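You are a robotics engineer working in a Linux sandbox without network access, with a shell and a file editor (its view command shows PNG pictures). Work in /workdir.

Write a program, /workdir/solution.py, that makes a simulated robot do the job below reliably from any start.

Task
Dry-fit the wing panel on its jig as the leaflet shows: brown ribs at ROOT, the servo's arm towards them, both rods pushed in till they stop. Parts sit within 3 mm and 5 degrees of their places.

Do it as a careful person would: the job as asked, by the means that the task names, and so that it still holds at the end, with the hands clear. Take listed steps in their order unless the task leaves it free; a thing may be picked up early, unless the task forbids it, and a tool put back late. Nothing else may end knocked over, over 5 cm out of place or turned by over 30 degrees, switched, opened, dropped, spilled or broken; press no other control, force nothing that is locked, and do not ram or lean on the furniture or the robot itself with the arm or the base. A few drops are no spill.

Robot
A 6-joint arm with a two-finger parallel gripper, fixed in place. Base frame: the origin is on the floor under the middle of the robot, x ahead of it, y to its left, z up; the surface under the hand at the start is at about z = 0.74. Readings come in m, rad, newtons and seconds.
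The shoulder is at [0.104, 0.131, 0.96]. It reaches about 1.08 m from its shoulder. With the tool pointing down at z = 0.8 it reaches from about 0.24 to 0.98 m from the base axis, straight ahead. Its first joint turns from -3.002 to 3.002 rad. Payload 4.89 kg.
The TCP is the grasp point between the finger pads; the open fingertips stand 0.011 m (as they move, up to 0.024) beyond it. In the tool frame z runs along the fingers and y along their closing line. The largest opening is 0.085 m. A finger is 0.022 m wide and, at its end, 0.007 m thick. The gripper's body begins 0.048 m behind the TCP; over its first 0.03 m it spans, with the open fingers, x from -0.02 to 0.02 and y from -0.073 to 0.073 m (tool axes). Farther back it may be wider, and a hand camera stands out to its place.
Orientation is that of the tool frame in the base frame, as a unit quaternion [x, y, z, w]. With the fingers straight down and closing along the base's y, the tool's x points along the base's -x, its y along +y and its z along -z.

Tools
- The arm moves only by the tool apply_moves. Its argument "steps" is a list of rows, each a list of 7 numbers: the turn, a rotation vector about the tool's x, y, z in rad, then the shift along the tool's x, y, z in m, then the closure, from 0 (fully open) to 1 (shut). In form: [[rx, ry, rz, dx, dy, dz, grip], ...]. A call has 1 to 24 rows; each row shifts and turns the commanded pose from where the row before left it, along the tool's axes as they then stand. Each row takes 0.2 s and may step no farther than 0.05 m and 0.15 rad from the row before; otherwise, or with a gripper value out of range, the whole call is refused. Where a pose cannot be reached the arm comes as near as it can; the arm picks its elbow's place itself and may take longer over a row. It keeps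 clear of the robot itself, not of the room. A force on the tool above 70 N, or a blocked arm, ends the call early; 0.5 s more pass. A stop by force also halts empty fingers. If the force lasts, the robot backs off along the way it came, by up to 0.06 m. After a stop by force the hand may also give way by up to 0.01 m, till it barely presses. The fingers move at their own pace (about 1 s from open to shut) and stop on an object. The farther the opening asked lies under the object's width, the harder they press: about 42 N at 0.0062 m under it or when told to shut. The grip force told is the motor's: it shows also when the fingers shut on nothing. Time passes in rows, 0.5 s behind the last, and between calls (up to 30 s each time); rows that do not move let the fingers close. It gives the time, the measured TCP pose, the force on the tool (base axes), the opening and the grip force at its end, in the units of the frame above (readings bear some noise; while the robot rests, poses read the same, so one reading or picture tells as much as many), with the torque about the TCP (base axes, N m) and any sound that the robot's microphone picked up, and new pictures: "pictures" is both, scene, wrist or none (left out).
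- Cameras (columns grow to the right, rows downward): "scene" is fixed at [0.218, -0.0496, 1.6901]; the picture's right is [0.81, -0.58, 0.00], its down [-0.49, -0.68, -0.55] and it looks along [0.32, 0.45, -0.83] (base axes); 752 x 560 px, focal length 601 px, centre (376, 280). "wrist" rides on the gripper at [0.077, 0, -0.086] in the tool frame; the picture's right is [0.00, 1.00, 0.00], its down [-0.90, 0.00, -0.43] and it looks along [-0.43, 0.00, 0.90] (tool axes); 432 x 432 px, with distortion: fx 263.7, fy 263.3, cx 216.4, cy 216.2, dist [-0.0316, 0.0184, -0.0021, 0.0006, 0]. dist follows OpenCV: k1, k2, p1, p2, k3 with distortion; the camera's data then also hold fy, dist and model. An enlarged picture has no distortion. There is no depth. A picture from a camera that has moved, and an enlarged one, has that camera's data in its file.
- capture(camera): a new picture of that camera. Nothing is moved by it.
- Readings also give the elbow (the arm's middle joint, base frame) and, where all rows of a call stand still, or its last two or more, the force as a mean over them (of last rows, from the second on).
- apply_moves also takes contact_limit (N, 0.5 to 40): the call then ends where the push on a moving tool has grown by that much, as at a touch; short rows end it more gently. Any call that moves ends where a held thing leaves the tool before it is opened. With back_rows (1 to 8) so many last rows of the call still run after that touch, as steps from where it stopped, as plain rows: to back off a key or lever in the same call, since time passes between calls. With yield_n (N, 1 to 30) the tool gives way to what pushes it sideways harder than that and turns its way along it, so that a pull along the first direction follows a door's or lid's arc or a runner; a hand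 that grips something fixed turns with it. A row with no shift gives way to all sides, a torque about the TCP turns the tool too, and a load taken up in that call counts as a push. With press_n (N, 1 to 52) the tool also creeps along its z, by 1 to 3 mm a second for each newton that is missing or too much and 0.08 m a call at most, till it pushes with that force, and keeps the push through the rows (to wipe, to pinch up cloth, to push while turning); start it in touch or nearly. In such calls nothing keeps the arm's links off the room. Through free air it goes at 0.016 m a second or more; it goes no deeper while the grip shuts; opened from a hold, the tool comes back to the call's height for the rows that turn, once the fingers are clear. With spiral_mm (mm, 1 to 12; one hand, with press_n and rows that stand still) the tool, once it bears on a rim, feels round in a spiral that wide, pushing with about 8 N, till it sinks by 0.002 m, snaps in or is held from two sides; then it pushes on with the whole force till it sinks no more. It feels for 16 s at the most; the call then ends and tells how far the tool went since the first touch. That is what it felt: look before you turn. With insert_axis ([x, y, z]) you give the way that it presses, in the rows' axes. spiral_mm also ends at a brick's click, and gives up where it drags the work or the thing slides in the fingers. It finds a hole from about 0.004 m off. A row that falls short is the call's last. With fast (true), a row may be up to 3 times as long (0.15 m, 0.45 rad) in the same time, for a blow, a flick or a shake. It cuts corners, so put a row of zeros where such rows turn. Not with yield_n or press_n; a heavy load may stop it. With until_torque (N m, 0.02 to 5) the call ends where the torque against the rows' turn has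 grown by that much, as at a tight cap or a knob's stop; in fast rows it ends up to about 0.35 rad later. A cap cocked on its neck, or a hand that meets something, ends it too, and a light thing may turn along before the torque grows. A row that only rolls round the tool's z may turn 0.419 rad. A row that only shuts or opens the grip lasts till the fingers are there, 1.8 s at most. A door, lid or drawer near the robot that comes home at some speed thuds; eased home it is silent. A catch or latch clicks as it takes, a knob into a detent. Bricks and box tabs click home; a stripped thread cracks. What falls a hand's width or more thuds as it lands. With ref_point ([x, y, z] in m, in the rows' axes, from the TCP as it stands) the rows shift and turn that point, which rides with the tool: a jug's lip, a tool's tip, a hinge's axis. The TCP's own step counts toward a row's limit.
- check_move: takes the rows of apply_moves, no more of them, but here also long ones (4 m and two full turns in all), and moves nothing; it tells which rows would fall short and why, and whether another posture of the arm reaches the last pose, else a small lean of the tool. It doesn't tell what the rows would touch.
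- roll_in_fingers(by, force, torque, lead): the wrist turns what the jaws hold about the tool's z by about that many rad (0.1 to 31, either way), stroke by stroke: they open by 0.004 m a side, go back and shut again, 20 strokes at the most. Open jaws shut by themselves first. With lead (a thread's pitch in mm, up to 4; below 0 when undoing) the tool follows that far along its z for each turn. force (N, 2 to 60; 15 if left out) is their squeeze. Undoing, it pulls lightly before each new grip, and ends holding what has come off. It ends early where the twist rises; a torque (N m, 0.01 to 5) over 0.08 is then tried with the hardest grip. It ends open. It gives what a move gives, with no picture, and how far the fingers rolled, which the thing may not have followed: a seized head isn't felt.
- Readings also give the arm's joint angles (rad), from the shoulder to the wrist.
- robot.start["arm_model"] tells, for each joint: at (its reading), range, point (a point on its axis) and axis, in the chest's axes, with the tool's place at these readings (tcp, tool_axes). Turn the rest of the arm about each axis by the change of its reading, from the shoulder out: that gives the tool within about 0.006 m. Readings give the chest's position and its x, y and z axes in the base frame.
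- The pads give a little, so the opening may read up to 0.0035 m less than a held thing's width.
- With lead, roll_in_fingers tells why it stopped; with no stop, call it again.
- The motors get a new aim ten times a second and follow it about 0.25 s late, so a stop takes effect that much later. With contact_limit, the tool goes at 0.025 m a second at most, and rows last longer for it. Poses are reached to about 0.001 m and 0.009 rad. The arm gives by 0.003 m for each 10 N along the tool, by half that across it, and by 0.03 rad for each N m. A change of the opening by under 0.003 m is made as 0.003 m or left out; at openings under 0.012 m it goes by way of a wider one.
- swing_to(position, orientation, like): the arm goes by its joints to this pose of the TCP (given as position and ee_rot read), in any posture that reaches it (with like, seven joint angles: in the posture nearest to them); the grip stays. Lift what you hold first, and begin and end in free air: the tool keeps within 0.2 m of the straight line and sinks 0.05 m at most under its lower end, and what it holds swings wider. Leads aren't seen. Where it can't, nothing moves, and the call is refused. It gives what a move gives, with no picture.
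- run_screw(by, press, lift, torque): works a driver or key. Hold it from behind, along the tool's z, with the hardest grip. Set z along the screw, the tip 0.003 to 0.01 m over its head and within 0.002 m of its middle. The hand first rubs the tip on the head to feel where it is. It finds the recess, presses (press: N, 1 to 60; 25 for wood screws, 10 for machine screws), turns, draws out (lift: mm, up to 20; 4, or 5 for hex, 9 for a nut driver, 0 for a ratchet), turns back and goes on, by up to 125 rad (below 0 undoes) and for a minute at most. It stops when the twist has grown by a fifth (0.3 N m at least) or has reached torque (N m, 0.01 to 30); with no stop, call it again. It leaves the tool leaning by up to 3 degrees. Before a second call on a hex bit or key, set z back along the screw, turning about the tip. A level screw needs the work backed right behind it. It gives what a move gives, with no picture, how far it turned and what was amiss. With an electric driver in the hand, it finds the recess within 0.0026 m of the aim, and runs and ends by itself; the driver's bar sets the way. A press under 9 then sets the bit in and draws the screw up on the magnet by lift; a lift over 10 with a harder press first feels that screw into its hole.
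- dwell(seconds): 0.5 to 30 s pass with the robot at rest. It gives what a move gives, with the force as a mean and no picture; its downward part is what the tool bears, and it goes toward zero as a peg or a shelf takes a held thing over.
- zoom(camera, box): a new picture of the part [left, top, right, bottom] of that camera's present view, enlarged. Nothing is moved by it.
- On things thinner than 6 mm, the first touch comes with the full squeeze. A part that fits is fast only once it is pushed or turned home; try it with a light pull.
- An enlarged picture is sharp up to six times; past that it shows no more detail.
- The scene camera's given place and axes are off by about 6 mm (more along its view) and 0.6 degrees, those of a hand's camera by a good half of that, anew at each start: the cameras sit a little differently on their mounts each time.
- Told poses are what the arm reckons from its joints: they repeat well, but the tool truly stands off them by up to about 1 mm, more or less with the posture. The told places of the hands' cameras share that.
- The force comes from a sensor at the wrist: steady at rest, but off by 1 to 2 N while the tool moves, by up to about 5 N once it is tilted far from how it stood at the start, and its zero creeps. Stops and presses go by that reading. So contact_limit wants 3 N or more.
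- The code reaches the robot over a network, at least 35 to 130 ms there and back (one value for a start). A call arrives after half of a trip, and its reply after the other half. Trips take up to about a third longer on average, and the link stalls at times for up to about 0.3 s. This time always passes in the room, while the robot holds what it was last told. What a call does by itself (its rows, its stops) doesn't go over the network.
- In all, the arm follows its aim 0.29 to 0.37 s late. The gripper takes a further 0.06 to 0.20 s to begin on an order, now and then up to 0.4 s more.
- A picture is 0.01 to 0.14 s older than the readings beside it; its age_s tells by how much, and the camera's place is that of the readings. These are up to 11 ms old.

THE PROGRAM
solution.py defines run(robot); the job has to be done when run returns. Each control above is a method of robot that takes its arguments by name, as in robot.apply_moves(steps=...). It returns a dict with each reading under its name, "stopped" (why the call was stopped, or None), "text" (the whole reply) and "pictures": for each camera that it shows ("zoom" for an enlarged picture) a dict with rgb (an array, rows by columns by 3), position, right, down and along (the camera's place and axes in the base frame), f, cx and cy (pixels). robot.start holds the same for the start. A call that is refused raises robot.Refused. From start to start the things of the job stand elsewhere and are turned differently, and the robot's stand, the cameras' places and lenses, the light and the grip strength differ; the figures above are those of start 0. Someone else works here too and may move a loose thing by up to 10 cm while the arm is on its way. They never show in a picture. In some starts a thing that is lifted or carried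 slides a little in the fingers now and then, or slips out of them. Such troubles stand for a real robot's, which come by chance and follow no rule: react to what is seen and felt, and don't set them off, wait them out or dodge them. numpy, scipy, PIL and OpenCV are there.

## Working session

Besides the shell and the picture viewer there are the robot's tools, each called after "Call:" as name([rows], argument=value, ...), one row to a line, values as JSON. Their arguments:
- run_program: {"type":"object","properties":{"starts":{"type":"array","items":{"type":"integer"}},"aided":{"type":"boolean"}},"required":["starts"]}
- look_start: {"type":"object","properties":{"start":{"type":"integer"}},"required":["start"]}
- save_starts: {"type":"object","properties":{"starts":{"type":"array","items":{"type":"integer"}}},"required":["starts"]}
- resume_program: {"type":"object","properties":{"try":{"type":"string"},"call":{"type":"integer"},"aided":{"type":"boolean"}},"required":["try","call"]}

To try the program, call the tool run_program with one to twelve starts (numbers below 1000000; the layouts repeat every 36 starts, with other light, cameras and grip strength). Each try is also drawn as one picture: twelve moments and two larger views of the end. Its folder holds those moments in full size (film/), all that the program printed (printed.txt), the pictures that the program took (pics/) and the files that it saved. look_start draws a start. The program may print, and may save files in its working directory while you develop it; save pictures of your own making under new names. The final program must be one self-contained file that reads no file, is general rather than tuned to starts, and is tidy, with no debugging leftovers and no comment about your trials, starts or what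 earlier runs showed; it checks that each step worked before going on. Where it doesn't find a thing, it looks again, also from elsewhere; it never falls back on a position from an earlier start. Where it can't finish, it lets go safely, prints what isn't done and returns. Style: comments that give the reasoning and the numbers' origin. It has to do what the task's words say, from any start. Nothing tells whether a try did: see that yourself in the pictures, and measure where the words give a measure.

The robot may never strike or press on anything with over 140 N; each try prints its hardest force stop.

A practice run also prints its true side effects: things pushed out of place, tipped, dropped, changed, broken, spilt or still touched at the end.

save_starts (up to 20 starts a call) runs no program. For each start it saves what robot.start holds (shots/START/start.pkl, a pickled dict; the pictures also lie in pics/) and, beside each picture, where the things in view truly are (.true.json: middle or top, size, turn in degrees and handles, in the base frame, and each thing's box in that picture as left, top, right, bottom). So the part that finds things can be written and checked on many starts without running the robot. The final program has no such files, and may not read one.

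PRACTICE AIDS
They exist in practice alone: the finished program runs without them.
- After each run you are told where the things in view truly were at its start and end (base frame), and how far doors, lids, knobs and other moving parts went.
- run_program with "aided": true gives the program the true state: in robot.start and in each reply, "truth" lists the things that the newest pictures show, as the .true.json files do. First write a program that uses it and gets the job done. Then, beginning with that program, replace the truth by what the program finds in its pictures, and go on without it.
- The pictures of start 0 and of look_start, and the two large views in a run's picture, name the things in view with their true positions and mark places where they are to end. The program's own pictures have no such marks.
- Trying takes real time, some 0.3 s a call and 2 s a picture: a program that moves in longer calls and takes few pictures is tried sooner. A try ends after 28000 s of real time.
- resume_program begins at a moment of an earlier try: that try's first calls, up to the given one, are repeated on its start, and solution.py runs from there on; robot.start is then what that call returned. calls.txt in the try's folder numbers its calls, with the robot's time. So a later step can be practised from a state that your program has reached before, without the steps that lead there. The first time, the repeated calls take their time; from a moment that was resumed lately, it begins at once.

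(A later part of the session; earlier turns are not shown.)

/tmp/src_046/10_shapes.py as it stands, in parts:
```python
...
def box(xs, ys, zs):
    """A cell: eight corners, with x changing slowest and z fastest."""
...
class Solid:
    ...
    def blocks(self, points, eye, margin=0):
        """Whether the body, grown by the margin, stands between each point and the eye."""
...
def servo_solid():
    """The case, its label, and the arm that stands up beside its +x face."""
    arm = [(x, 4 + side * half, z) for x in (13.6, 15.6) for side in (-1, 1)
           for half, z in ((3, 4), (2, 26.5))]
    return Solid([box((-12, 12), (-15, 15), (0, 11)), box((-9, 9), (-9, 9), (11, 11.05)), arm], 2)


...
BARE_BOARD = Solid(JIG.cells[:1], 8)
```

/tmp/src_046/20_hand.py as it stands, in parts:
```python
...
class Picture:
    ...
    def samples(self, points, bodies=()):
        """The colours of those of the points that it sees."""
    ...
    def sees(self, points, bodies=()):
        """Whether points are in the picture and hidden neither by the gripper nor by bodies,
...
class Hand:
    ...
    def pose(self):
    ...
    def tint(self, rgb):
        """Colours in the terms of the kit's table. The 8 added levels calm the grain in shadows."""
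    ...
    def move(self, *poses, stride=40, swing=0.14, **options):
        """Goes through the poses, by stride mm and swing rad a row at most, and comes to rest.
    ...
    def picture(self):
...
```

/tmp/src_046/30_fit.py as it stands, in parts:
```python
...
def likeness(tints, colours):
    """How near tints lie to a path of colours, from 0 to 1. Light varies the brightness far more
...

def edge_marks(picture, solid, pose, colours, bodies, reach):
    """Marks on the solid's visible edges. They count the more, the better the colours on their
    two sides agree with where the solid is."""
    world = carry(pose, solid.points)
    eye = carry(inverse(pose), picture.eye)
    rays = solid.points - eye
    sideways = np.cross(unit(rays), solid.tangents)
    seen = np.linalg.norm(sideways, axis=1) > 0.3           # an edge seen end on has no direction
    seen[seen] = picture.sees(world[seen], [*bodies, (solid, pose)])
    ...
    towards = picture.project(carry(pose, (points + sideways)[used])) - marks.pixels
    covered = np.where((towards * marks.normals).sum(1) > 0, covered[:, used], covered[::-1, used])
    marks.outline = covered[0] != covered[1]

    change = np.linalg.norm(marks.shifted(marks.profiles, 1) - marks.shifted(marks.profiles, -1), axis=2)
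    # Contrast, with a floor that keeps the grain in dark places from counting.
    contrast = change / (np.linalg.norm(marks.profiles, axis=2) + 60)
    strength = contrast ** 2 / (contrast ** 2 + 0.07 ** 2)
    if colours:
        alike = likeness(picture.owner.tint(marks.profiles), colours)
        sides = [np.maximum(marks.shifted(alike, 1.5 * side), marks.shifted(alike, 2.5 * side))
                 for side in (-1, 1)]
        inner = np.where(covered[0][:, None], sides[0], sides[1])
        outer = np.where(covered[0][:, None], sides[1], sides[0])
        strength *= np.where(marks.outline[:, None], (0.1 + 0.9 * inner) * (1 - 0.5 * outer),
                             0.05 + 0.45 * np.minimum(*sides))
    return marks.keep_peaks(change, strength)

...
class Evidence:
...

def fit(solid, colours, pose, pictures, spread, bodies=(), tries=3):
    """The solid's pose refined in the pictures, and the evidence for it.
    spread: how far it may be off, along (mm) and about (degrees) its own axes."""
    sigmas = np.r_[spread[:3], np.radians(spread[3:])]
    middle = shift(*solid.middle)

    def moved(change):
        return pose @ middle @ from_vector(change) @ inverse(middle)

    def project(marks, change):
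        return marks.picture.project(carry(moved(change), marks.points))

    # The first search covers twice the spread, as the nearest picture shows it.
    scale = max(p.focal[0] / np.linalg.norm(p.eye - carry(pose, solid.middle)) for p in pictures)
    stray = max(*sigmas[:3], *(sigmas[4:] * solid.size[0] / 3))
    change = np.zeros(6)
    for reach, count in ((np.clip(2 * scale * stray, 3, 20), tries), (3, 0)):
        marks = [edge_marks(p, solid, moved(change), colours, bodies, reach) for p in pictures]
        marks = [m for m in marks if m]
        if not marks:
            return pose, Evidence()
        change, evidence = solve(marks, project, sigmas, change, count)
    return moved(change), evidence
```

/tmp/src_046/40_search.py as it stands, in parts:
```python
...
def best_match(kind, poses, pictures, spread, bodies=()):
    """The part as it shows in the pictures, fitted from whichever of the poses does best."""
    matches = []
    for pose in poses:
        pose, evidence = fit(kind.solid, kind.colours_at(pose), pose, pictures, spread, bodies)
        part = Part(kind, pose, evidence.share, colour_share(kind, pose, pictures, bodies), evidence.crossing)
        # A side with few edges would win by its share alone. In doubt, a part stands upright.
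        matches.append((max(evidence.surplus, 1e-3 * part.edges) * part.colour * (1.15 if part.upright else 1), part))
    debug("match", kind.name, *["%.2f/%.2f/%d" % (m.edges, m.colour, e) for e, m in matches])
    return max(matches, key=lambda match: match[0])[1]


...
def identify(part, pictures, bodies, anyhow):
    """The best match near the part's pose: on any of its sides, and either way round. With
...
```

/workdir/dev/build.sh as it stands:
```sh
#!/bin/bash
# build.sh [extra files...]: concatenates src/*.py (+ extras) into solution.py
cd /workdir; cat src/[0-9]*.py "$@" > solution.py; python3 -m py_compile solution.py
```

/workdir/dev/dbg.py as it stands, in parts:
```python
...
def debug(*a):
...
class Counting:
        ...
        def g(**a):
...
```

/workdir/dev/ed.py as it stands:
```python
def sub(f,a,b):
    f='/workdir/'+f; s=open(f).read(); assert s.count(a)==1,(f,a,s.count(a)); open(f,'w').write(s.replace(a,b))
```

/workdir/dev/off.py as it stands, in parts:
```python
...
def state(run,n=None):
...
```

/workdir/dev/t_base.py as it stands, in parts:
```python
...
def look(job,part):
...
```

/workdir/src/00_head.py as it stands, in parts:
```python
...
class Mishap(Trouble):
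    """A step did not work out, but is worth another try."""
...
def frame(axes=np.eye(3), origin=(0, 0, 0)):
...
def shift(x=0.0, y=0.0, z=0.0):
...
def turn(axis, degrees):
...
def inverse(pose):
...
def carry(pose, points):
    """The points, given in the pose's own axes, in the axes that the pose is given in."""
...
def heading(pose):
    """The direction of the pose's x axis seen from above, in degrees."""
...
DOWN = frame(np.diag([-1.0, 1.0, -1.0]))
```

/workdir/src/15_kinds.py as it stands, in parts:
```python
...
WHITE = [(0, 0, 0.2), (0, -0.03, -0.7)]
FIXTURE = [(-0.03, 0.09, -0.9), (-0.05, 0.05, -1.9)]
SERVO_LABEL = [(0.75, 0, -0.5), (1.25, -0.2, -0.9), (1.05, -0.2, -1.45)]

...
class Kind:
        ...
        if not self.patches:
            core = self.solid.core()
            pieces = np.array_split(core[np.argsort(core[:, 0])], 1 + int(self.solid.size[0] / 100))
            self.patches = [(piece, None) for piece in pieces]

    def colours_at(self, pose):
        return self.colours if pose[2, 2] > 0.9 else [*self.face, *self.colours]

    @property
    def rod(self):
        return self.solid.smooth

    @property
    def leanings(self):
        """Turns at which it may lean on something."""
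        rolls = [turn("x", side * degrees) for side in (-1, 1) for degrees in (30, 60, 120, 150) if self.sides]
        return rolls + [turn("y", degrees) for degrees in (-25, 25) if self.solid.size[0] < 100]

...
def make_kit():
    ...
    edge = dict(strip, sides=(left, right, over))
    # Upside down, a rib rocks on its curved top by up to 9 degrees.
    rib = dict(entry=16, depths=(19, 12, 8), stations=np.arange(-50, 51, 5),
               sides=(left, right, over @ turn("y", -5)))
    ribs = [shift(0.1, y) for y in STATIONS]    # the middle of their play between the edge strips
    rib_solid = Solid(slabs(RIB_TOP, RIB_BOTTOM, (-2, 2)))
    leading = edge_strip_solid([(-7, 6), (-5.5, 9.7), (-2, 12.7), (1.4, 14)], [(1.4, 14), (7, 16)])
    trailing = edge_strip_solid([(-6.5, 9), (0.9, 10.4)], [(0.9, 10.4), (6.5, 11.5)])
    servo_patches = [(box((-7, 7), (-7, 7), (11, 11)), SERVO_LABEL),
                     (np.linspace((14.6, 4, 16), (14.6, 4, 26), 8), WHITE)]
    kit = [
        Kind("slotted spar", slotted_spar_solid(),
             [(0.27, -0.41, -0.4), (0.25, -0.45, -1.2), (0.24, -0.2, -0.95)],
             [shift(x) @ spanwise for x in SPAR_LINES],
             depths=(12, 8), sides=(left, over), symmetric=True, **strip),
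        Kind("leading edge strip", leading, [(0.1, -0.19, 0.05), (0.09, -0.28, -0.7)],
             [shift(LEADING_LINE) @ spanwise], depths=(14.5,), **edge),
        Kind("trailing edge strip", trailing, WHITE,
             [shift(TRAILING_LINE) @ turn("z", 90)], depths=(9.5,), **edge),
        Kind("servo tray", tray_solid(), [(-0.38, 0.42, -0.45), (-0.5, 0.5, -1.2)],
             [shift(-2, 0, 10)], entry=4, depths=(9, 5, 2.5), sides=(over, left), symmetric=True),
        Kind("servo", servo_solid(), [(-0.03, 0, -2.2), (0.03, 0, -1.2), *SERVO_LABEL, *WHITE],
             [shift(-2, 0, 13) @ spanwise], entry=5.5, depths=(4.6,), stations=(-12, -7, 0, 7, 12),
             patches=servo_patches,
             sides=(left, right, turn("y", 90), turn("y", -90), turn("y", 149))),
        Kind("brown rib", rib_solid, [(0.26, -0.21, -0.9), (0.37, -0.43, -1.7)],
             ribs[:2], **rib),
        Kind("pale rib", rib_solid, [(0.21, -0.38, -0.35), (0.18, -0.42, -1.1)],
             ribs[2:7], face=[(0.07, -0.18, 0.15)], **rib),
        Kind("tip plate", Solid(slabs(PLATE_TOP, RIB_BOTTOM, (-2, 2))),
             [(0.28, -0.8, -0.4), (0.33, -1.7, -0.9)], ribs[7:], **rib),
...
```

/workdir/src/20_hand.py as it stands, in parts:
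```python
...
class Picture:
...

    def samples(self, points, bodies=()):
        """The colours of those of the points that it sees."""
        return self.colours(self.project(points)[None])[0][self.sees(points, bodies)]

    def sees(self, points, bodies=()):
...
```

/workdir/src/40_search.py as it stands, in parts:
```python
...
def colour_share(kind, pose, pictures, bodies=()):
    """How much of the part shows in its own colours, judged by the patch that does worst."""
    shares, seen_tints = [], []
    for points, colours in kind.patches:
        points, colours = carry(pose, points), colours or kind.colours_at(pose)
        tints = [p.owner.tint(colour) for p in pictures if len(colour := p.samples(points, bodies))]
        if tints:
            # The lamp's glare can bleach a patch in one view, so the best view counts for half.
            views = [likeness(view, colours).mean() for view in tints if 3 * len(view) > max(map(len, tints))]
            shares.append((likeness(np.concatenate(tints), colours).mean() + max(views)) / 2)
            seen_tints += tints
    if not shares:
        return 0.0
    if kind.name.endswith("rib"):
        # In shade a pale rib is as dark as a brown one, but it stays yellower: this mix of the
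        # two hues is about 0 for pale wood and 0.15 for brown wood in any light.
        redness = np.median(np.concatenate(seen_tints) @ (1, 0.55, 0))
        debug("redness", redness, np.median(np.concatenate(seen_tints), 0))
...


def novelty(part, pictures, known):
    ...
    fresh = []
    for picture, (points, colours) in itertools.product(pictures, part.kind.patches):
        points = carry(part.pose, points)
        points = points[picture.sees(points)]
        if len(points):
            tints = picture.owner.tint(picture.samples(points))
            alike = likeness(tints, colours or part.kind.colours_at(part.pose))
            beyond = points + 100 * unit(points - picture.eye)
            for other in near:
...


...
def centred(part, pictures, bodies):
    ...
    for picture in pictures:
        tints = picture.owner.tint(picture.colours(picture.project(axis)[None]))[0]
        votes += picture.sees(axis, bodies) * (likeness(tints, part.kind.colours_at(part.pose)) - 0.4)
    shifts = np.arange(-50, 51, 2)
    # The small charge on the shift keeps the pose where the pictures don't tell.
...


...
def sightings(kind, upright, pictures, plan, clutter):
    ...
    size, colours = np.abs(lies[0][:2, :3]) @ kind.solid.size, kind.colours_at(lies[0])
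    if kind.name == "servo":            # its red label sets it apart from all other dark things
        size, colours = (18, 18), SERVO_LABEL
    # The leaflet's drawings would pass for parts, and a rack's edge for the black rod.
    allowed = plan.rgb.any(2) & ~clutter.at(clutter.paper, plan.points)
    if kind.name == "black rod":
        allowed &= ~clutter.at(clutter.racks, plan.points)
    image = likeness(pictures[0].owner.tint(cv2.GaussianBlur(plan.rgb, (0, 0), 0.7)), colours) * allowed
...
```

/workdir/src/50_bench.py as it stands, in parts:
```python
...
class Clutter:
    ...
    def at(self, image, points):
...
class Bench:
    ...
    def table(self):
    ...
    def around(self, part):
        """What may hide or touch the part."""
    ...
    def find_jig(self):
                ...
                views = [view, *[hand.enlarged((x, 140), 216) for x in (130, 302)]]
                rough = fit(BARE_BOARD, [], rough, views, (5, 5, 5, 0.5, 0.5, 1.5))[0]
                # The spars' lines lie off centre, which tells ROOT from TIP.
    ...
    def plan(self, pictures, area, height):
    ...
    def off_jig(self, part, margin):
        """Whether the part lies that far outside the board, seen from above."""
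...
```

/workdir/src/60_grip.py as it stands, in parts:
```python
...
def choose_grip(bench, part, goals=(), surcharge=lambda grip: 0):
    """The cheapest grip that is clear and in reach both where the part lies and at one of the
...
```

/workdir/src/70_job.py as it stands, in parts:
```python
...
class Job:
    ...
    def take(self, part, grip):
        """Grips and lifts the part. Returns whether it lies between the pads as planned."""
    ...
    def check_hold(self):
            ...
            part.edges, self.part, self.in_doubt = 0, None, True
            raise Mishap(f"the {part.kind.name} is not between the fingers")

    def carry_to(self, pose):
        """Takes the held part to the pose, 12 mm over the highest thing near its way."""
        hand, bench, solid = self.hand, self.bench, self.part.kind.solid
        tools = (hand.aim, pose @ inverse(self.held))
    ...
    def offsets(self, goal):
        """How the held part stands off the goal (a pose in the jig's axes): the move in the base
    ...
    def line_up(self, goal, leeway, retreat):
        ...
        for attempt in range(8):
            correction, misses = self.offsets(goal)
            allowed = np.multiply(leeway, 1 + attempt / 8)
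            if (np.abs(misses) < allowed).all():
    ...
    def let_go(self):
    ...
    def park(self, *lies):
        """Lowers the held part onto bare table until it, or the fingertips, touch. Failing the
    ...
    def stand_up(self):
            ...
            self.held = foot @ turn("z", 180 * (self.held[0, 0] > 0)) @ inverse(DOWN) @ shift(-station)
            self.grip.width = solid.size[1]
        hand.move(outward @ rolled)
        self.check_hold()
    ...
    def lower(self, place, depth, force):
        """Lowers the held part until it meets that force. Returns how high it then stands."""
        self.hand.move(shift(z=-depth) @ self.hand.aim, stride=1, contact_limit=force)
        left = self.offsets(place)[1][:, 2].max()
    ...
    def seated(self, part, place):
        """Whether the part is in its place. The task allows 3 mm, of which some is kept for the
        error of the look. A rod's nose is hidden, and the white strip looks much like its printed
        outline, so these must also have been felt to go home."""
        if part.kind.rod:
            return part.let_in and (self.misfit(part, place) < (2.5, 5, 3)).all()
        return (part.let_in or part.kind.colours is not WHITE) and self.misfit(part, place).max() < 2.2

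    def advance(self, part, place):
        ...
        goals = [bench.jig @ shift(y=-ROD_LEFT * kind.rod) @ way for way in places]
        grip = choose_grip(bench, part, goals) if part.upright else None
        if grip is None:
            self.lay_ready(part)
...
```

View /tmp/m1.png

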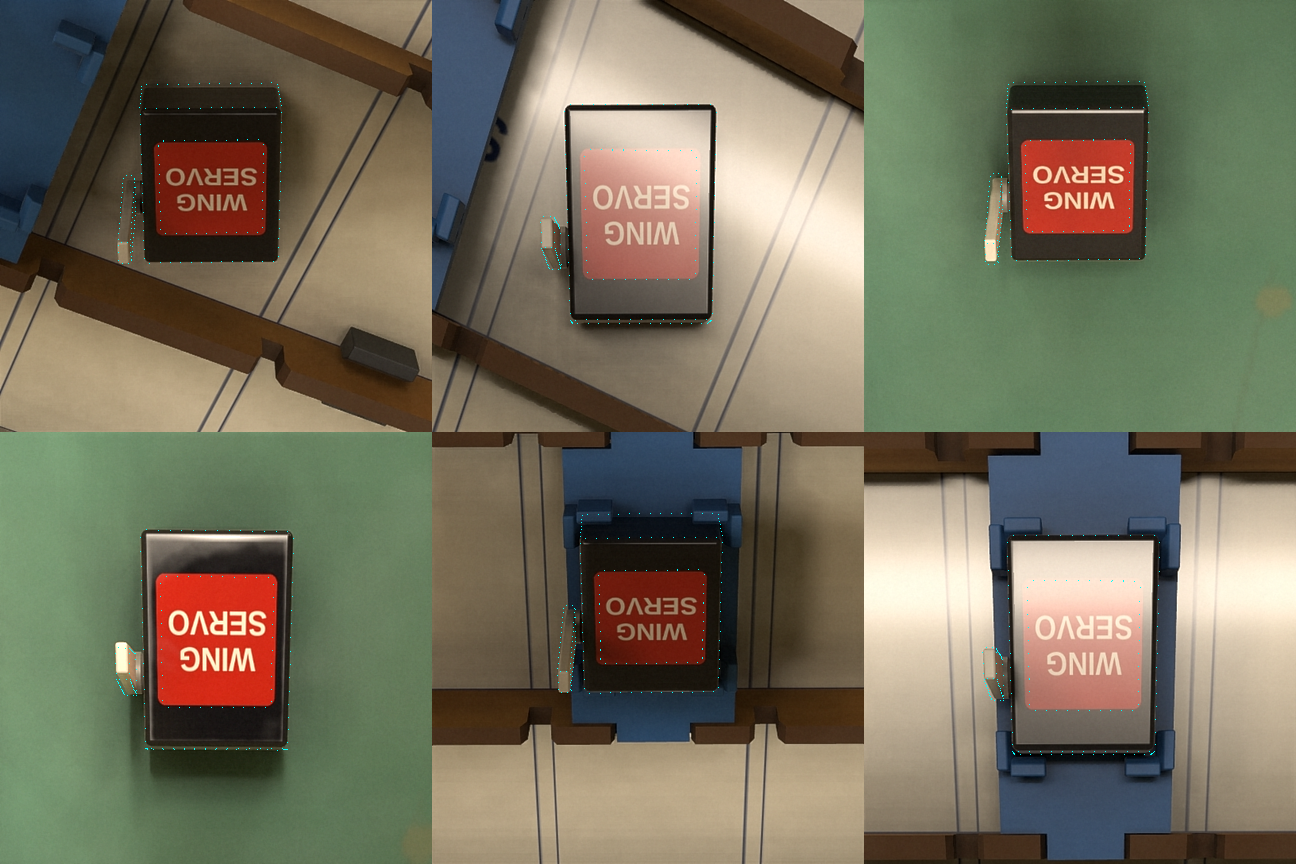

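```bash
cd /workdir && cat > /tmp/t1.py <<'EOF'
import sys; sys.path.insert(0,'/workdir/dev')
from off import *
import re
for run in sys.argv[1:]:
    d=glob.glob(f'/workdir/runs/{run}*')[0]; last=None
    for l in open(d+'/log.txt'):
        m=re.match(r'seen (\d+) \[(.*?)\]',l)
        if not m: continue
        n=int(m[1])
        try: j=state(run,n)
        except Exception as e: continue
        mid=carry(j.bench.jig,np.array(m[2].split(),float)); part=min(j.bench.parts,key=lambda p:np.linalg.norm(p.middle-mid))
        if part.kind.name!='servo' or last is not None and np.linalg.norm(last-mid)<2: continue
        last=mid
        pics=[j.pic(c) for c in sorted(j.files) if c<=n][-2:]
        b=j.bench.around(part); t=time.time()
        a=identify(part,pics,b,True)
        tw=best_match(part.kind,[a.pose@turn('z',180)],pics,(3,1.5,3,4,2,1),b)
        print(run,n,carry(inverse(j.bench.jig),a.middle).round(1),'yaw %d tilt %d'%(heading(a.pose),np.degrees(np.arccos(a.pose[2,2]))),'e%.2f c%.2f n%.2f'%(a.edges,a.colour,a.ends),'twin e%.2f c%.2f'%(tw.edges,tw.colour),'%.1fs'%(time.time()-t),l.split('TRUE')[-1].strip() if 'flat win' in l else '')
EOF
R="047_start49 046_start50 046_start52 041_start45 041_start46 041_start47 044_start48"; python3 /tmp/t1.py $R > /tmp/before.txt
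cat > /tmp/e3.py <<'EOF'
import sys; sys.path.insert(0,'dev')
from ed import sub
S='src/10_shapes.py';K='src/15_kinds.py'; F='src/30_fit.py'; Q='src/40_search.py'; B='src/50_bench.py'
sub(S,'box((-9, 9), (-9, 9), (11, 11.05))','box((-9.6, 9.6), (-9, 9), (11, 11.05))')
sub(K,'SERVO_LABEL = [(0.75, 0, -0.5),','SERVO_LABEL = [(0.3, 0.08, -0.25), (0.75, 0, -0.5),')
sub(K,'(0.03, 0, -1.2), *SERVO_LABEL, *WHITE],','(0.03, 0, -1.2), *SERVO_LABEL[::-1]],')
sub(K,'''    @property
    def rod(self):''','''    def paint(self, pose, points, tints):
        """How near the tints, a row for each of its points, lie to its colours there."""
        alike = likeness(tints, self.colours_at(pose))
        if self.name == "servo":
            on_arm = points[:, 0] > 13
            alike[on_arm] = likeness(tints[on_arm], WHITE)
        return alike

    @property
    def rod(self):''')
sub(F,'def edge_marks(picture, solid, pose, colours, bodies, reach):','def edge_marks(picture, solid, pose, paint, bodies, reach):')
sub(F,'''    if colours:
        alike = likeness(picture.owner.tint(marks.profiles), colours)''','''    if paint:
        alike = paint(pose, marks.points, picture.owner.tint(marks.profiles))''')
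sub(F,'def fit(solid, colours, pose,','def fit(solid, paint, pose,')
sub(F,'moved(change), colours, bodies','moved(change), paint, bodies')
sub(Q,'fit(kind.solid, kind.colours_at(pose), pose,','fit(kind.solid, kind.paint, pose,')
sub(B,'fit(BARE_BOARD, [], rough','fit(BARE_BOARD, None, rough')
EOF
python3 /tmp/e3.py && dev/build.sh dev/dbg.py && python3 /tmp/t1.py $R > /tmp/after.txt; cat /tmp/before.txt; echo; cat /tmp/after.txt
```

```text
047_start49 727 [-0.2 40.7 12.2] yaw -66 tilt 1 e0.20 c0.57 n0.16 twin e0.16 c0.60 4.2s flat win [ 0.21 -0.12  0.88] yaw -66.0 tilt 0
047_start49 742 [-10.4  39.9  11.9] yaw -66 tilt 1 e0.19 c0.62 n0.17 twin e0.15 c0.61 4.0s flat win [ 0.39 -0.31  1.22] yaw -66.0 tilt 0
047_start49 921 [-10.9  60.   11.9] yaw -66 tilt 1 e0.19 c0.55 n0.17 twin e0.15 c0.64 4.0s flat win [-0.05 -0.42  1.15] yaw -66.0 tilt 0
047_start49 998 [-9.4 63.5 13.9] yaw -66 tilt 85 e0.26 c0.45 n0.29 twin e0.21 c0.41 7.6s flat win [-1.38 -2.81  0.42] yaw -66.0 tilt 0
047_start49 1032 [-165.    15.2   -5.6] yaw -1 tilt 2 e0.32 c0.96 n0.27 twin e0.27 c0.02 2.9s flat win [ 0.02 -0.74  0.74] yaw -2.0 tilt 0
047_start49 1059 [-2.1 -1.5 25.6] yaw -90 tilt 1 e0.32 c0.66 n0.27 twin e0.27 c0.50 0.2s flat win [ 0.15 -0.97  0.54] yaw -90.0 tilt 0

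047_start49 727 [ 0.3 40.8 12.7] yaw -66 tilt 3 e0.23 c0.80 n0.20 twin e0.22 c0.83 3.9s flat win [ 0.21 -0.12  0.88] yaw -66.0 tilt 0
047_start49 742 [-10.3  39.9  12. ] yaw -66 tilt 1 e0.22 c0.75 n0.22 twin e0.19 c0.72 3.7s flat win [ 0.39 -0.31  1.22] yaw -66.0 tilt 0
047_start49 921 [-10.9  60.   12. ] yaw -66 tilt 1 e0.23 c0.67 n0.21 twin e0.20 c0.66 3.7s flat win [-0.05 -0.42  1.15] yaw -66.0 tilt 0
047_start49 998 [-11.   61.8  13.3] yaw 114 tilt 93 e0.25 c0.75 n0.26 twin e0.15 c0.66 10.8s flat win [-1.38 -2.81  0.42] yaw -66.0 tilt 0
047_start49 1032 [-165.    15.3   -5.6] yaw -1 tilt 2 e0.36 c0.96 n0.37 twin e0.31 c0.02 2.9s flat win [ 0.02 -0.74  0.74] yaw -2.0 tilt 0
047_start49 1059 [-2.1 -1.5 25.6] yaw -90 tilt 1 e0.31 c0.78 n0.29 twin e0.26 c0.49 0.3s flat win [ 0.15 -0.97  0.54] yaw -90.0 tilt 0Traceback (most recent call last):
  File "/tmp/t1.py", line 15, in <module>
    pics=[j.pic(c) for c in sorted(j.files) if c<=n][-2:]
          ~~~~~^^^
  File "/workdir/dev/off.py", line 46, in <lambda>
    job.pic=lambda c: load(job.files[c],job.hand,gaps[max(k for k in gaps if k<c)])
                                                      ~~~^^^^^^^^^^^^^^^^^^^^^^^^
ValueError: max() iterable argument is empty
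Traceback (most recent call last):
  File "/tmp/t1.py", line 15, in <module>
    pics=[j.pic(c) for c in sorted(j.files) if c<=n][-2:]
          ~~~~~^^^
  File "/workdir/dev/off.py", line 46, in <lambda>
    job.pic=lambda c: load(job.files[c],job.hand,gaps[max(k for k in gaps if k<c)])
                                                      ~~~^^^^^^^^^^^^^^^^^^^^^^^^
ValueError: max() iterable argument is empty
```

```bash
cd /workdir && sed -i 's/pics=\[j.pic(c) for c in sorted(j.files) if c<=n\]\[-2:\]/pics=[j.pic(c) for c in [c for c in sorted(j.files) if c<=n][-2:]]/' /tmp/t1.py && cp /tmp/t1.py dev/o_servo.py && cat > /tmp/e4.py <<'EOF'
import sys; sys.path.insert(0,'dev')
from ed import sub
S='src/10_shapes.py';K='src/15_kinds.py'; F='src/30_fit.py'; Q='src/40_search.py'; B='src/50_bench.py'
sub(K,'''SERVO_LABEL = [(0.3, 0.08, -0.25), (0.75, 0, -0.5), (1.25, -0.2, -0.9), (1.05, -0.2, -1.45)]
''','''SERVO_CASE = [(-0.03, 0, -2.2), (0.03, 0, -1.2)]
SERVO_LABEL = [(1.05, -0.2, -1.45), (1.25, -0.2, -0.9), (0.75, 0, -0.5), (0.3, 0.08, -0.25)]
''')
sub(K,'''[(-0.03, 0, -2.2), (0.03, 0, -1.2), *SERVO_LABEL[::-1]],''','SERVO_CASE + SERVO_LABEL,')
sub(K,'''    servo_patches = [(box((-7, 7), (-7, 7), (11, 11)), SERVO_LABEL),
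''','''    walls = [box((-12, 12), (-9, -4), (4, 7)), box((-6, 6), (-15, 15), (4, 7)), box((-6, 6), (-8, 8), (0, 0))]
    servo_patches = [(box((-7, 7), (-7, 7), (11, 11)), SERVO_LABEL), (np.vstack(walls), SERVO_CASE),
''')
sub(K,'depths=(4.6,), stations=(-12','depths=(4.6, 21), stations=(-12')
sub(K,'''    @property
    def rod(self):''','''    def patches_seen(self, pose, picture, bodies=()):
        """For each patch: those of its points that the picture sees, and their likely colours."""
        for points, colours in self.patches:
            if colours:                 # these lie on its surface, perhaps on the far side
                points = points[~self.solid.blocks(points, carry(inverse(pose), picture.eye), -1.2)]
            points = carry(pose, points)
            yield points[picture.sees(points, bodies)], colours or self.colours_at(pose)

    @property
    def white(self):
        """Whether it has white on it, which hardly shows against the jig."""
        return WHITE in [self.colours, *[colours for _, colours in self.patches]]

    @property
    def rod(self):''')
sub(Q,'''    for points, colours in kind.patches:
        points, colours = carry(pose, points), colours or kind.colours_at(pose)
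        tints = [p.owner.tint(colour) for p in pictures if len(colour := p.samples(points, bodies))]
''','''    for patch in zip(*[kind.patches_seen(pose, picture, bodies) for picture in pictures]):
        tints, colours = [p.tints(points) for p, (points, _) in zip(pictures, patch) if len(points)], patch[0][1]
''')
sub(Q,'''    for picture, (points, colours) in itertools.product(pictures, part.kind.patches):
        points = carry(part.pose, points)
        points = points[picture.sees(points)]
        if len(points):
            tints = picture.owner.tint(picture.samples(points))
            alike = likeness(tints, colours or part.kind.colours_at(part.pose))
''','''    patches = [(picture, *patch) for picture in pictures for patch in part.kind.patches_seen(part.pose, picture)]
    for picture, points, colours in patches:
        if len(points):
            tints = picture.tints(points)
            alike = likeness(tints, colours)
''')
sub(Q,'''        tints = picture.owner.tint(picture.colours(picture.project(axis)[None]))[0]
        votes += picture.sees(axis, bodies) * (likeness(tints, part.kind.colours_at(part.pose)) - 0.4)
''','''        votes += picture.sees(axis, bodies) * (likeness(picture.tints(axis), part.kind.colours_at(part.pose)) - 0.4)
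''')
sub(Q,'''    if kind.name == "servo":            # its red label sets it apart from all other dark things
        size, colours = (18, 18), SERVO_LABEL
    # The leaflet's drawings would pass for parts, and a rack's edge for the black rod.
    allowed = plan.rgb.any(2) & ~clutter.at(clutter.paper, plan.points)
    if kind.name == "black rod":
''','''    if kind.name == "servo":            # its red label sets it apart from all other dark things
        size, colours = ((18, 18), SERVO_LABEL) if upright else ((30, 20), SERVO_CASE)
    # The leaflet's drawings would pass for parts, and a piece of a rack for a black one.
    allowed = plan.rgb.any(2) & ~clutter.at(clutter.paper, plan.points)
    if kind.name == "black rod" or colours is SERVO_CASE:
''')
sub('src/20_hand.py','''    def samples(self, points, bodies=()):
        """The colours of those of the points that it sees."""
        return self.colours(self.project(points)[None])[0][self.sees(points, bodies)]
''','''    def samples(self, points):
        """The colours of those of the points that it sees."""
        return self.colours(self.project(points)[None])[0][self.sees(points)]

    def tints(self, points):
        return self.owner.tint(self.colours(self.project(points)[None])[0])
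''')
J='src/70_job.py'
sub(J,'''        error of the look. A rod's nose is hidden, and the white strip looks much like its printed
        outline, so these must also have been felt to go home."""''','''        error of the look. A rod's nose is hidden and white hardly shows on the jig, so such parts
        must also have been felt to go home."""''')
sub(J,'(part.let_in or part.kind.colours is not WHITE)','(part.let_in or not part.kind.white)')
sub(J,'''        grip = choose_grip(bench, part, goals) if part.upright else None
''','''        # Which way round a white part lies shows for sure only on the table.
        ready = part.upright and (bench.off_jig(part, 0) or not kind.white)
        grip = choose_grip(bench, part, goals) if ready else None
''')
sub(J,'''        self.hand.move(shift(z=-depth) @ self.hand.aim, stride=1, contact_limit=force)''','''        self.hand.move(shift(z=-depth) @ self.hand.aim, stride=1, contact_limit=force)''')
sub(J,'''            correction, misses = self.offsets(goal)
''','''            if np.linalg.norm(hand.force) > 8:                  # tilted, the sensor is off by 5 N
                hand.move(shift(z=15) @ hand.aim, stride=3, contact_limit=10)
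                self.in_doubt = True
                raise Mishap(f"something is in the way of the {self.part.kind.name}")
            correction, misses = self.offsets(goal)
''')
sub(J,'''            raise Mishap(f"the {part.kind.name} is not between the fingers")
''','''            raise Mishap(f"the {part.kind.name} is not between the fingers")
        if abs(hand.gap - self.grip.width) > 3:
            self.grip.width, self.in_doubt = hand.gap, True
            raise Mishap(f"the {part.kind.name} has turned between the fingers")
''')
sub(J,'''            self.grip.width = solid.size[1]
        hand.move(outward @ rolled)''','''        self.grip.width = hand.gap
        hand.move(outward @ rolled)''')
EOF
python3 /tmp/e4.py && dev/build.sh dev/dbg.py && R="047_start49 046_start50 046_start52 041_start45 041_start46 041_start47 044_start48"; python3 /tmp/t1.py $R
```

```text
047_start49 727 [-0.2 40.7 12.2] yaw -66 tilt 1 e0.24 c0.61 n0.21 twin e0.21 c0.54 4.1s flat win [ 0.21 -0.12  0.88] yaw -66.0 tilt 0
047_start49 742 [-10.4  39.9  12. ] yaw -66 tilt 1 e0.22 c0.44 n0.21 twin e0.19 c0.44 4.0s flat win [ 0.39 -0.31  1.22] yaw -66.0 tilt 0
047_start49 921 [-10.9  60.   12. ] yaw -66 tilt 1 e0.23 c0.48 n0.21 twin e0.20 c0.43 4.0s flat win [-0.05 -0.42  1.15] yaw -66.0 tilt 0
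047_start49 998 [-10.7  60.1  12.4] yaw -66 tilt 0 e0.19 c0.45 n0.17 twin e0.18 c0.54 7.6s flat win [-1.38 -2.81  0.42] yaw -66.0 tilt 0
047_start49 1032 [-165.    15.3   -5.6] yaw -1 tilt 2 e0.36 c0.42 n0.37 twin e0.31 c0.02 3.2s flat win [ 0.02 -0.74  0.74] yaw -2.0 tilt 0
047_start49 1059 [-2.1 -1.5 25.6] yaw -90 tilt 1 e0.31 c0.47 n0.29 twin e0.26 c0.40 4.0s flat win [ 0.15 -0.97  0.54] yaw -90.0 tilt 0
046_start50 402 [172.2 173.3  -5. ] yaw -6 tilt 2 e0.41 c0.43 n0.45 twin e0.38 c0.02 2.9s 
046_start50 502 [-2.  -2.2 25.7] yaw -90 tilt 0 e0.32 c0.58 n0.28 twin e0.28 c0.40 0.2s 
046_start52 241 [168.9 144.3  -5.1] yaw -73 tilt 1 e0.38 c0.55 n0.37 twin e0.30 c0.01 3.1s 
046_start52 284 [181.7 227.   -6.1] yaw -71 tilt 1 e0.32 c0.67 n0.35 twin e0.27 c0.01 3.0s 
046_start52 302 [-164.3    0.1   -6.1] yaw -89 tilt 1 e0.34 c0.55 n0.30 twin e0.27 c0.01 3.1s 
046_start52 331 [-2.1 -1.9 25.4] yaw -89 tilt 1 e0.34 c0.59 n0.31 twin e0.29 c0.58 4.0s 
041_start45 436 [143.4 134.8  -5.3] yaw -151 tilt 2 e0.43 c0.53 n0.45 twin e0.38 c0.01 2.9s 
041_start45 461 [-1.6 -1.4 25.7] yaw -90 tilt 1 e0.35 c0.62 n0.32 twin e0.31 c0.52 0.2s 
041_start46 356 [129.2 206.2  -4.5] yaw 10 tilt 2 e0.36 c0.48 n0.38 twin e0.33 c0.01 3.5s 
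041_start46 384 [118.1 194.2  -5.5] yaw 0 tilt 0 e0.38 c0.58 n0.36 twin e0.34 c0.03 3.6s 
041_start46 407 [-2.4 -0.7 25.5] yaw -90 tilt 1 e0.31 c0.56 n0.28 twin e0.26 c0.44 0.2s 
041_start47 1239 [174.6 179.8  -5. ] yaw 50 tilt 1 e0.36 c0.45 n0.41 twin e0.31 c0.02 3.2s 
041_start47 1287 [-2.8 -1.2 25.8] yaw -90 tilt 1 e0.30 c0.52 n0.29 twin e0.26 c0.26 4.0s 
```

```bash
cd /workdir && cat > /tmp/t2.py <<'EOF'
import sys; sys.path.insert(0,'/workdir/dev')
from off import *
for run,n in [('047_start49',742),('047_start49',1032),('047_start49',1059),('046_start50',402),('041_start47',1239),('046_start52',241)]:
    j=state(run,n); part=[p for p in j.bench.parts if p.kind.name=='servo'][0]
    pics=[j.pic(c) for c in [c for c in sorted(j.files) if c<=n][-2:]]
    for p in pics:
        pts,col=list(part.kind.patches_seen(part.pose,p,j.bench.around(part)))[1]
        if len(pts):
            t=p.tints(pts); print(run,n); print(np.c_[carry(inverse(part.pose),pts),t,likeness(t,col)])
EOF
python3 /tmp/t2.py
```

```text
047_start49 742
[[-12.    -9.     4.     0.07  -0.17  -2.03   0.16]
 [-12.    -9.     7.     0.08  -0.17  -1.97   0.15]
 [-12.    -4.     4.     0.04  -0.11  -1.88   0.57]
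 [-12.    -4.     7.     0.1   -0.18  -1.85   0.12]
 [ 12.    -9.     4.     0.06  -0.14  -1.89   0.32]
 [ 12.    -9.     7.     0.05  -0.1   -1.65   0.69]
 [ 12.    -4.     4.     0.09  -0.15  -1.91   0.19]
 [ 12.    -4.     7.     0.09  -0.24  -1.9    0.06]
 [ -6.   -15.     7.     0.23  -0.31  -2.05   0.01]
 [  6.   -15.     4.     0.06  -0.16  -1.83   0.25]
 [  6.   -15.     7.     0.05  -0.12  -1.84   0.5 ]]
047_start49 742
[[-12.    -9.     4.     0.13  -0.05  -2.18   0.18]
 [-12.    -9.     7.     0.13  -0.07  -2.34   0.13]
 [-12.    -4.     4.     0.16  -0.01  -2.23   0.09]
 [-12.    -4.     7.     0.05   0.01  -2.04   0.83]
 [ 12.    -9.     4.     0.1   -0.17  -2.25   0.09]
 [ 12.    -9.     7.     0.04  -0.    -1.64   0.99]
 [ 12.    -4.     4.     0.07  -0.13  -2.3    0.23]
 [ 12.    -4.     7.     0.06  -0.07  -1.9    0.72]
 [ -6.   -15.     4.    -0.03   0.11  -0.24   0.05]
 [ -6.   -15.     7.    -0.04   0.12  -0.47   0.09]
 [ -6.    15.     4.     0.01  -0.03  -1.05   0.96]
 [ -6.    15.     7.     0.    -0.01  -1.07   0.98]
 [  6.   -15.     4.    -0.04   0.1   -0.02   0.03]
 [  6.   -15.     7.    -0.02   0.1   -0.64   0.22]
 [  6.    15.     4.     0.02   0.01  -0.98   0.96]
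 [  6.    15.     7.     0.02   0.01  -0.99   0.97]]
047_start49 1032
[[-12.    -9.     4.     0.02  -0.03  -1.68   0.99]
 [-12.    -9.     7.    -0.    -0.13  -1.73   0.58]
 [-12.    -4.     4.     0.03  -0.02  -1.59   0.99]
 [-12.    -4.     7.    -0.02  -0.16  -1.66   0.35]
 [ 12.    -9.     4.    -0.03  -0.08  -1.5    0.83]
 [ 12.    -9.     7.    -0.1   -0.09  -1.2    0.24]
 [ 12.    -4.     4.    -0.03  -0.11  -1.68   0.68]
 [ 12.    -4.     7.    -0.09  -0.06  -1.35   0.36]
 [ -6.   -15.     4.    -0.21  -0.08  -1.71   0.06]
 [ -6.   -15.     7.    -0.18  -0.08  -1.78   0.1 ]
 [  6.   -15.     4.    -0.25  -0.14  -1.8    0.03]
 [  6.   -15.     7.    -0.15  -0.11  -1.87   0.16]]
047_start49 1032
[[-12.    -9.     4.     0.02   0.05  -1.64   0.97]
 [-12.    -9.     7.    -0.01  -0.08  -1.73   0.87]
 [-12.    -4.     4.     0.03   0.02  -1.7    0.99]
 [-12.    -4.     7.    -0.07  -0.12  -1.85   0.51]
 [ 12.    -9.     4.    -0.02  -0.13  -1.49   0.55]
 [ 12.    -9.     7.    -0.06  -0.1   -1.25   0.41]
 [ 12.    -4.     4.     0.01  -0.1   -1.45   0.79]
 [ 12.    -4.     7.    -0.03  -0.14  -1.39   0.41]
 [ -6.   -15.     4.    -0.02   0.11  -0.08   0.03]
 [ -6.   -15.     7.    -0.04   0.11   0.1    0.02]
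 [ -6.    15.     4.    -0.1   -0.17  -1.15   0.1 ]
 [ -6.    15.     7.    -0.1   -0.16  -1.11   0.11]
 [  6.   -15.     4.    -0.02   0.11  -0.12   0.04]
 [  6.   -15.     7.    -0.03   0.12   0.08   0.02]
 [  6.    15.     4.    -0.13  -0.16  -1.16   0.07]
 [  6.    15.     7.    -0.12  -0.13  -1.06   0.1 ]]
047_start49 1059
[[-12.    -9.     4.     0.05  -0.15  -2.04   0.27]
 [-12.    -9.     7.     0.    -0.08  -1.82   0.87]
 [-12.    -4.     4.     0.07  -0.22  -2.22   0.09]
 [-12.    -4.     7.     0.02  -0.07  -2.02   0.87]
 [ 12.    -9.     4.     0.07  -0.01  -1.75   0.82]
 [ 12.    -9.     7.     0.04  -0.02  -1.7    0.98]
 [ 12.    -4.     4.     0.1   -0.06  -1.86   0.45]
 [ 12.    -4.     7.     0.03  -0.05  -1.75   0.95]
 [ -6.   -15.     4.    -0.37   0.42  -2.12   0.  ]
 [ -6.   -15.     7.    -0.42   0.47  -2.2    0.  ]
 [  6.   -15.     4.    -0.31   0.44  -2.21   0.  ]
 [  6.   -15.     7.    -0.29   0.42  -2.2    0.  ]]
047_start49 1059
[[-12.    -9.     4.     0.05   0.02  -1.9    0.89]
 [-12.    -9.     7.     0.     0.1   -1.73   0.8 ]
 [-12.    -4.     4.     0.07   0.06  -1.86   0.64]
 [-12.    -4.     7.     0.     0.14  -1.64   0.51]
 [ 12.    -9.     4.     0.05   0.    -1.83   0.93]
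 [ 12.    -9.     7.     0.05   0.    -1.82   0.9 ]
 [ 12.    -4.     4.     0.05   0.04  -1.82   0.86]
 [ 12.    -4.     7.     0.02   0.03  -1.79   0.99]
 [ -6.   -15.     4.    -0.03   0.11  -0.01   0.03]
 [ -6.   -15.     7.    -0.04   0.14  -0.05   0.02]
 [ -6.    15.     4.    -0.1    0.2   -2.4    0.12]
 [ -6.    15.     7.    -0.05   0.17  -1.19   0.19]
 [  6.   -15.     4.    -0.03   0.11  -0.01   0.03]
 [  6.   -15.     7.    -0.03   0.11  -0.38   0.08]
 [  6.    15.     7.    -0.06   0.16  -1.16   0.19]]
046_start50 402
[[-12.    -9.     4.    -0.14  -0.08  -0.77   0.07]
 [-12.    -9.     7.    -0.1   -0.06  -0.8    0.15]
 [-12.    -4.     4.    -0.11  -0.08  -0.73   0.1 ]
 [-12.    -4.     7.    -0.12  -0.08  -0.83   0.11]
 [ 12.    -9.     4.     0.01  -0.07  -1.39   0.92]
 [ 12.    -9.     7.    -0.    -0.03  -1.26   0.99]
 [ 12.    -4.     4.     0.08  -0.03  -1.41   0.86]
 [ 12.    -4.     7.     0.05  -0.03  -1.23   0.99]
 [ -6.    15.     4.    -0.27  -0.22  -1.68   0.01]
 [ -6.    15.     7.    -0.16  -0.18  -1.61   0.06]
 [  6.    15.     4.    -0.14  -0.16  -1.74   0.1 ]
 [  6.    15.     7.    -0.12  -0.18  -1.51   0.1 ]]
046_start50 402
[[-12.    -9.     4.    -0.02   0.08  -0.9    0.54]
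 [-12.    -9.     7.    -0.01   0.04  -1.4    0.98]
 [-12.    -4.     4.     0.01   0.07  -0.91   0.75]
 [-12.    -4.     7.     0.02  -0.03  -1.44   1.  ]
 [ 12.    -9.     4.    -0.04  -0.07  -1.26   0.7 ]
 [ 12.    -9.     7.    -0.08  -0.09  -1.05   0.28]
 [ 12.    -4.     4.    -0.03  -0.06  -1.27   0.85]
 [ 12.    -4.     7.    -0.02  -0.04  -1.12   0.88]
 [ -6.   -15.     4.    -0.22  -0.01  -0.8    0.02]
 [ -6.   -15.     7.    -0.18  -0.01  -0.79   0.04]
 [ -6.    15.     4.    -0.     0.05  -1.11   0.92]
 [ -6.    15.     7.     0.03   0.05  -1.19   0.99]
 [  6.   -15.     4.    -0.13  -0.08  -0.69   0.07]
 [  6.   -15.     7.    -0.1   -0.06  -0.69   0.11]
 [  6.    15.     4.    -0.     0.06  -1.24   0.93]
 [  6.    15.     7.     0.02   0.01  -1.41   1.  ]]
041_start47 1239
[[-12.    -9.     4.     0.02  -0.04  -1.36   0.99]
 [-12.    -9.     7.    -0.04  -0.07  -1.29   0.73]
 [-12.    -4.     4.     0.01  -0.04  -1.3    0.99]
 [-12.    -4.     7.    -0.06  -0.11  -1.33   0.43]
 [ 12.    -9.     4.     0.01  -0.04  -1.56   0.99]
 [ 12.    -9.     7.    -0.04  -0.18  -1.45   0.21]
 [ 12.    -4.     4.     0.04  -0.12  -1.58   0.58]
 [ 12.    -4.     7.    -0.04  -0.2   -1.51   0.17]
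 [ -6.   -15.     4.    -0.23  -0.13  -2.06   0.05]
 [ -6.   -15.     7.    -0.3   -0.14  -1.97   0.02]
 [  6.   -15.     4.    -0.26  -0.12  -2.03   0.03]
 [  6.   -15.     7.    -0.29  -0.15  -2.13   0.02]]
041_start47 1239
[[-12.    -9.     4.    -0.02   0.09  -0.17   0.05]
 [-12.    -9.     7.    -0.04   0.09  -0.69   0.23]
 [-12.    -4.     4.    -0.03   0.09  -0.02   0.03]
 [-12.    -4.     7.    -0.03   0.08  -0.73   0.31]
 [ 12.    -9.     4.    -0.02  -0.03  -0.83   0.64]
 [ 12.    -9.     7.    -0.03  -0.04  -0.8    0.5 ]
 [ 12.    -4.     4.    -0.02  -0.07  -1.07   0.73]
 [ 12.    -4.     7.    -0.06  -0.09  -0.94   0.31]
 [ -6.   -15.     4.     0.01   0.01  -1.3    1.  ]
 [ -6.   -15.     7.     0.02   0.04  -1.18   0.99]
 [ -6.    15.     4.    -0.19  -0.16  -0.95   0.03]
 [ -6.    15.     7.    -0.13  -0.15  -0.88   0.07]
 [  6.   -15.     4.     0.07   0.07  -1.41   0.81]
 [  6.   -15.     7.    -0.01   0.    -1.24   0.99]
 [  6.    15.     4.    -0.08  -0.15  -0.9    0.12]
 [  6.    15.     7.    -0.07  -0.14  -0.85   0.16]]
046_start52 241
[[-12.    -9.     4.     0.05  -0.05  -1.44   0.95]
 [-12.    -9.     7.     0.03  -0.08  -1.49   0.87]
 [-12.    -4.     4.     0.02  -0.03  -1.43   1.  ]
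 [-12.    -4.     7.     0.03  -0.09  -1.47   0.83]
 [ 12.    -9.     4.    -0.04  -0.02  -1.     0.76]
 [ 12.    -9.     7.    -0.1   -0.03  -0.86   0.18]
 [ 12.    -4.     4.    -0.03  -0.    -0.98   0.81]
 [ 12.    -4.     7.    -0.08  -0.02  -0.8    0.23]
 [ -6.   -15.     4.    -0.19  -0.06  -1.52   0.08]
 [ -6.   -15.     7.    -0.18  -0.05  -1.54   0.09]
 [  6.   -15.     4.    -0.2   -0.07  -1.54   0.06]
 [  6.   -15.     7.    -0.18  -0.09  -1.59   0.08]]
046_start52 241
[[-12.    -9.     4.    -0.     0.07  -1.27   0.92]
 [-12.    -9.     7.     0.01  -0.02  -1.58   1.  ]
 [-12.    -4.     4.     0.     0.07  -1.35   0.91]
 [-12.    -4.     7.    -0.    -0.07  -1.61   0.95]
 [ 12.    -9.     4.    -0.15  -0.02  -1.2    0.12]
 [ 12.    -9.     7.    -0.14  -0.03  -1.23   0.14]
 [ 12.    -4.     4.    -0.12  -0.03  -1.16   0.21]
 [ 12.    -4.     7.    -0.11  -0.03  -1.17   0.25]
 [ -6.   -15.     4.    -0.1   -0.1   -1.45   0.25]
 [ -6.   -15.     7.    -0.12  -0.06  -1.27   0.2 ]
 [ -6.    15.     4.     0.02   0.1   -1.56   0.77]
 [ -6.    15.     7.     0.05   0.02  -1.58   0.98]
 [  6.   -15.     4.    -0.09  -0.13  -1.55   0.23]
 [  6.   -15.     7.    -0.1   -0.1   -1.4    0.25]
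 [  6.    15.     4.     0.     0.08  -1.71   0.88]
 [  6.    15.     7.    -0.02  -0.03  -1.65   0.99]]
```

```bash
cd /workdir && cat > /tmp/e5.py <<'EOF'
import sys; sys.path.insert(0,'dev')
from ed import sub
K='src/15_kinds.py'
sub(K,'''    walls = [box((-12, 12), (-9, -4), (4, 7)), box((-6, 6), (-15, 15), (4, 7)), box((-6, 6), (-8, 8), (0, 0))]
    servo_patches = [(box((-7, 7), (-7, 7), (11, 11)), SERVO_LABEL), (np.vstack(walls), SERVO_CASE),
''','''    # The servo's glossy walls mirror what stands round it, so they tell nothing.
    servo_patches = [(box((-7, 7), (-7, 7), (11, 11)), SERVO_LABEL), (box((-7, 7), (-7, 7), (0, 0)), SERVO_CASE),
''')
EOF
python3 /tmp/e5.py && dev/build.sh dev/dbg.py && R="047_start49 046_start50 046_start52 041_start45 041_start46 041_start47 044_start48"; python3 /tmp/t1.py $R
```

```text
047_start49 727 [ 0.3 40.8 12.7] yaw -66 tilt 3 e0.23 c0.80 n0.20 twin e0.22 c0.83 3.9s flat win [ 0.21 -0.12  0.88] yaw -66.0 tilt 0
047_start49 742 [-10.3  39.9  12. ] yaw -66 tilt 1 e0.22 c0.75 n0.22 twin e0.19 c0.72 3.6s flat win [ 0.39 -0.31  1.22] yaw -66.0 tilt 0
047_start49 921 [-10.9  60.   12. ] yaw -66 tilt 1 e0.23 c0.67 n0.21 twin e0.20 c0.66 3.7s flat win [-0.05 -0.42  1.15] yaw -66.0 tilt 0
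047_start49 998 [-10.7  60.1  12.4] yaw -66 tilt 0 e0.19 c0.75 n0.17 twin e0.18 c0.67 7.0s flat win [-1.38 -2.81  0.42] yaw -66.0 tilt 0
047_start49 1032 [-165.    15.3   -5.6] yaw -1 tilt 2 e0.36 c0.96 n0.37 twin e0.31 c0.02 2.8s flat win [ 0.02 -0.74  0.74] yaw -2.0 tilt 0
047_start49 1059 [-2.1 -1.5 25.6] yaw -90 tilt 1 e0.31 c0.78 n0.29 twin e0.26 c0.49 0.2s flat win [ 0.15 -0.97  0.54] yaw -90.0 tilt 0
046_start50 402 [172.2 173.3  -5. ] yaw -6 tilt 2 e0.41 c0.94 n0.45 twin e0.38 c0.02 3.0s 
046_start50 502 [-2.  -2.2 25.7] yaw -90 tilt 0 e0.32 c0.83 n0.28 twin e0.28 c0.40 0.2s 
046_start52 241 [168.9 144.3  -5.1] yaw -73 tilt 0 e0.38 c0.96 n0.37 twin e0.30 c0.01 2.8s 
046_start52 284 [181.7 227.   -6.1] yaw -71 tilt 1 e0.32 c0.98 n0.35 twin e0.27 c0.01 2.8s 
046_start52 302 [-164.3    0.1   -6.1] yaw -89 tilt 1 e0.34 c0.99 n0.30 twin e0.27 c0.01 2.8s 
046_start52 331 [-2.1 -1.9 25.4] yaw -89 tilt 1 e0.34 c0.90 n0.31 twin e0.29 c0.65 3.8s 
041_start45 436 [143.4 134.8  -5.3] yaw -151 tilt 2 e0.43 c0.97 n0.45 twin e0.38 c0.01 2.7s 
041_start45 461 [-1.6 -1.4 25.7] yaw -90 tilt 1 e0.35 c0.87 n0.32 twin e0.31 c0.58 0.2s 
041_start46 356 [129.2 206.2  -4.5] yaw 10 tilt 2 e0.36 c0.88 n0.38 twin e0.33 c0.01 3.4s 
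041_start46 384 [118.1 194.2  -5.5] yaw 0 tilt 0 e0.38 c0.85 n0.36 twin e0.34 c0.03 3.5s 
041_start46 407 [-2.4 -0.7 25.5] yaw -90 tilt 1 e0.31 c0.81 n0.28 twin e0.26 c0.50 0.2s 
041_start47 1239 [174.6 179.8  -5. ] yaw 50 tilt 1 e0.36 c0.98 n0.41 twin e0.31 c0.02 2.9s 
041_start47 1287 [-2.8 -1.2 25.8] yaw -90 tilt 1 e0.30 c0.81 n0.29 twin e0.26 c0.26 4.0s 
```

```bash
cd /workdir && cat > dev/flip.py <<'EOF'

_adv=Job.advance; _flipped=set()
def adv(self,part,place):
    if part.kind.name in ('servo','servo tray') and part.kind.name not in _flipped:
        _flipped.add(part.kind.name)
        lies=lambda held: sorted([frame((turn('y',d)@DOWN@held)[:3,:3]) for d in range(-72,73,6)], key=lambda l: l[2,2])
        grip=choose_grip(self.bench,part,surcharge=lambda g: 40*(1+lies(inverse(g.tool))[0][2,2]))
        self.take(part,grip); self.park(*lies(self.held)); debug('FLIP',part.pose[2,2]); self.let_go(); part.edges=0; return
    _adv(self,part,place)
Job.advance=adv
EOF
dev/build.sh dev/dbg.py dev/flip.py; echo 2 > dev/resume.txt; grep -n "===== servo" runs/046_start5*/log.txt runs/041_start4*/log.txt; grep -A12 "===== servo tray" runs/046_start52/log.txt | grep seen | head -1;  grep -A12 "===== servo tray" runs/046_start51/log.txt | grep seen | head -1
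```

```text
runs/046_start50/log.txt:321:===== servo tray 334
runs/046_start50/log.txt:389:===== servo 397
runs/046_start51/log.txt:340:===== servo tray 395
runs/046_start52/log.txt:181:===== servo tray 204
runs/046_start52/log.txt:226:===== servo 237
runs/041_start45/log.txt:296:===== servo tray 376
runs/041_start45/log.txt:356:===== servo 432
runs/041_start46/log.txt:261:===== servo tray 285
runs/041_start46/log.txt:326:===== servo 351
runs/041_start47/log.txt:878:===== servo tray 1034
runs/041_start47/log.txt:1087:===== servo 1235
seen 208 [164.3  70.    1.2] h0 tilt 0 0.54 0.98532236 mis 166.3 TRUE trailing [-86.32 -70.74   4.9 ] yaw -90.0 tilt 0
seen 399 [163.9  70.3   0.7] h0 tilt 0 0.52 0.97676635 mis 165.9 TRUE trailing [-86.84 -69.8    5.57] yaw -90.0 tilt 0
```

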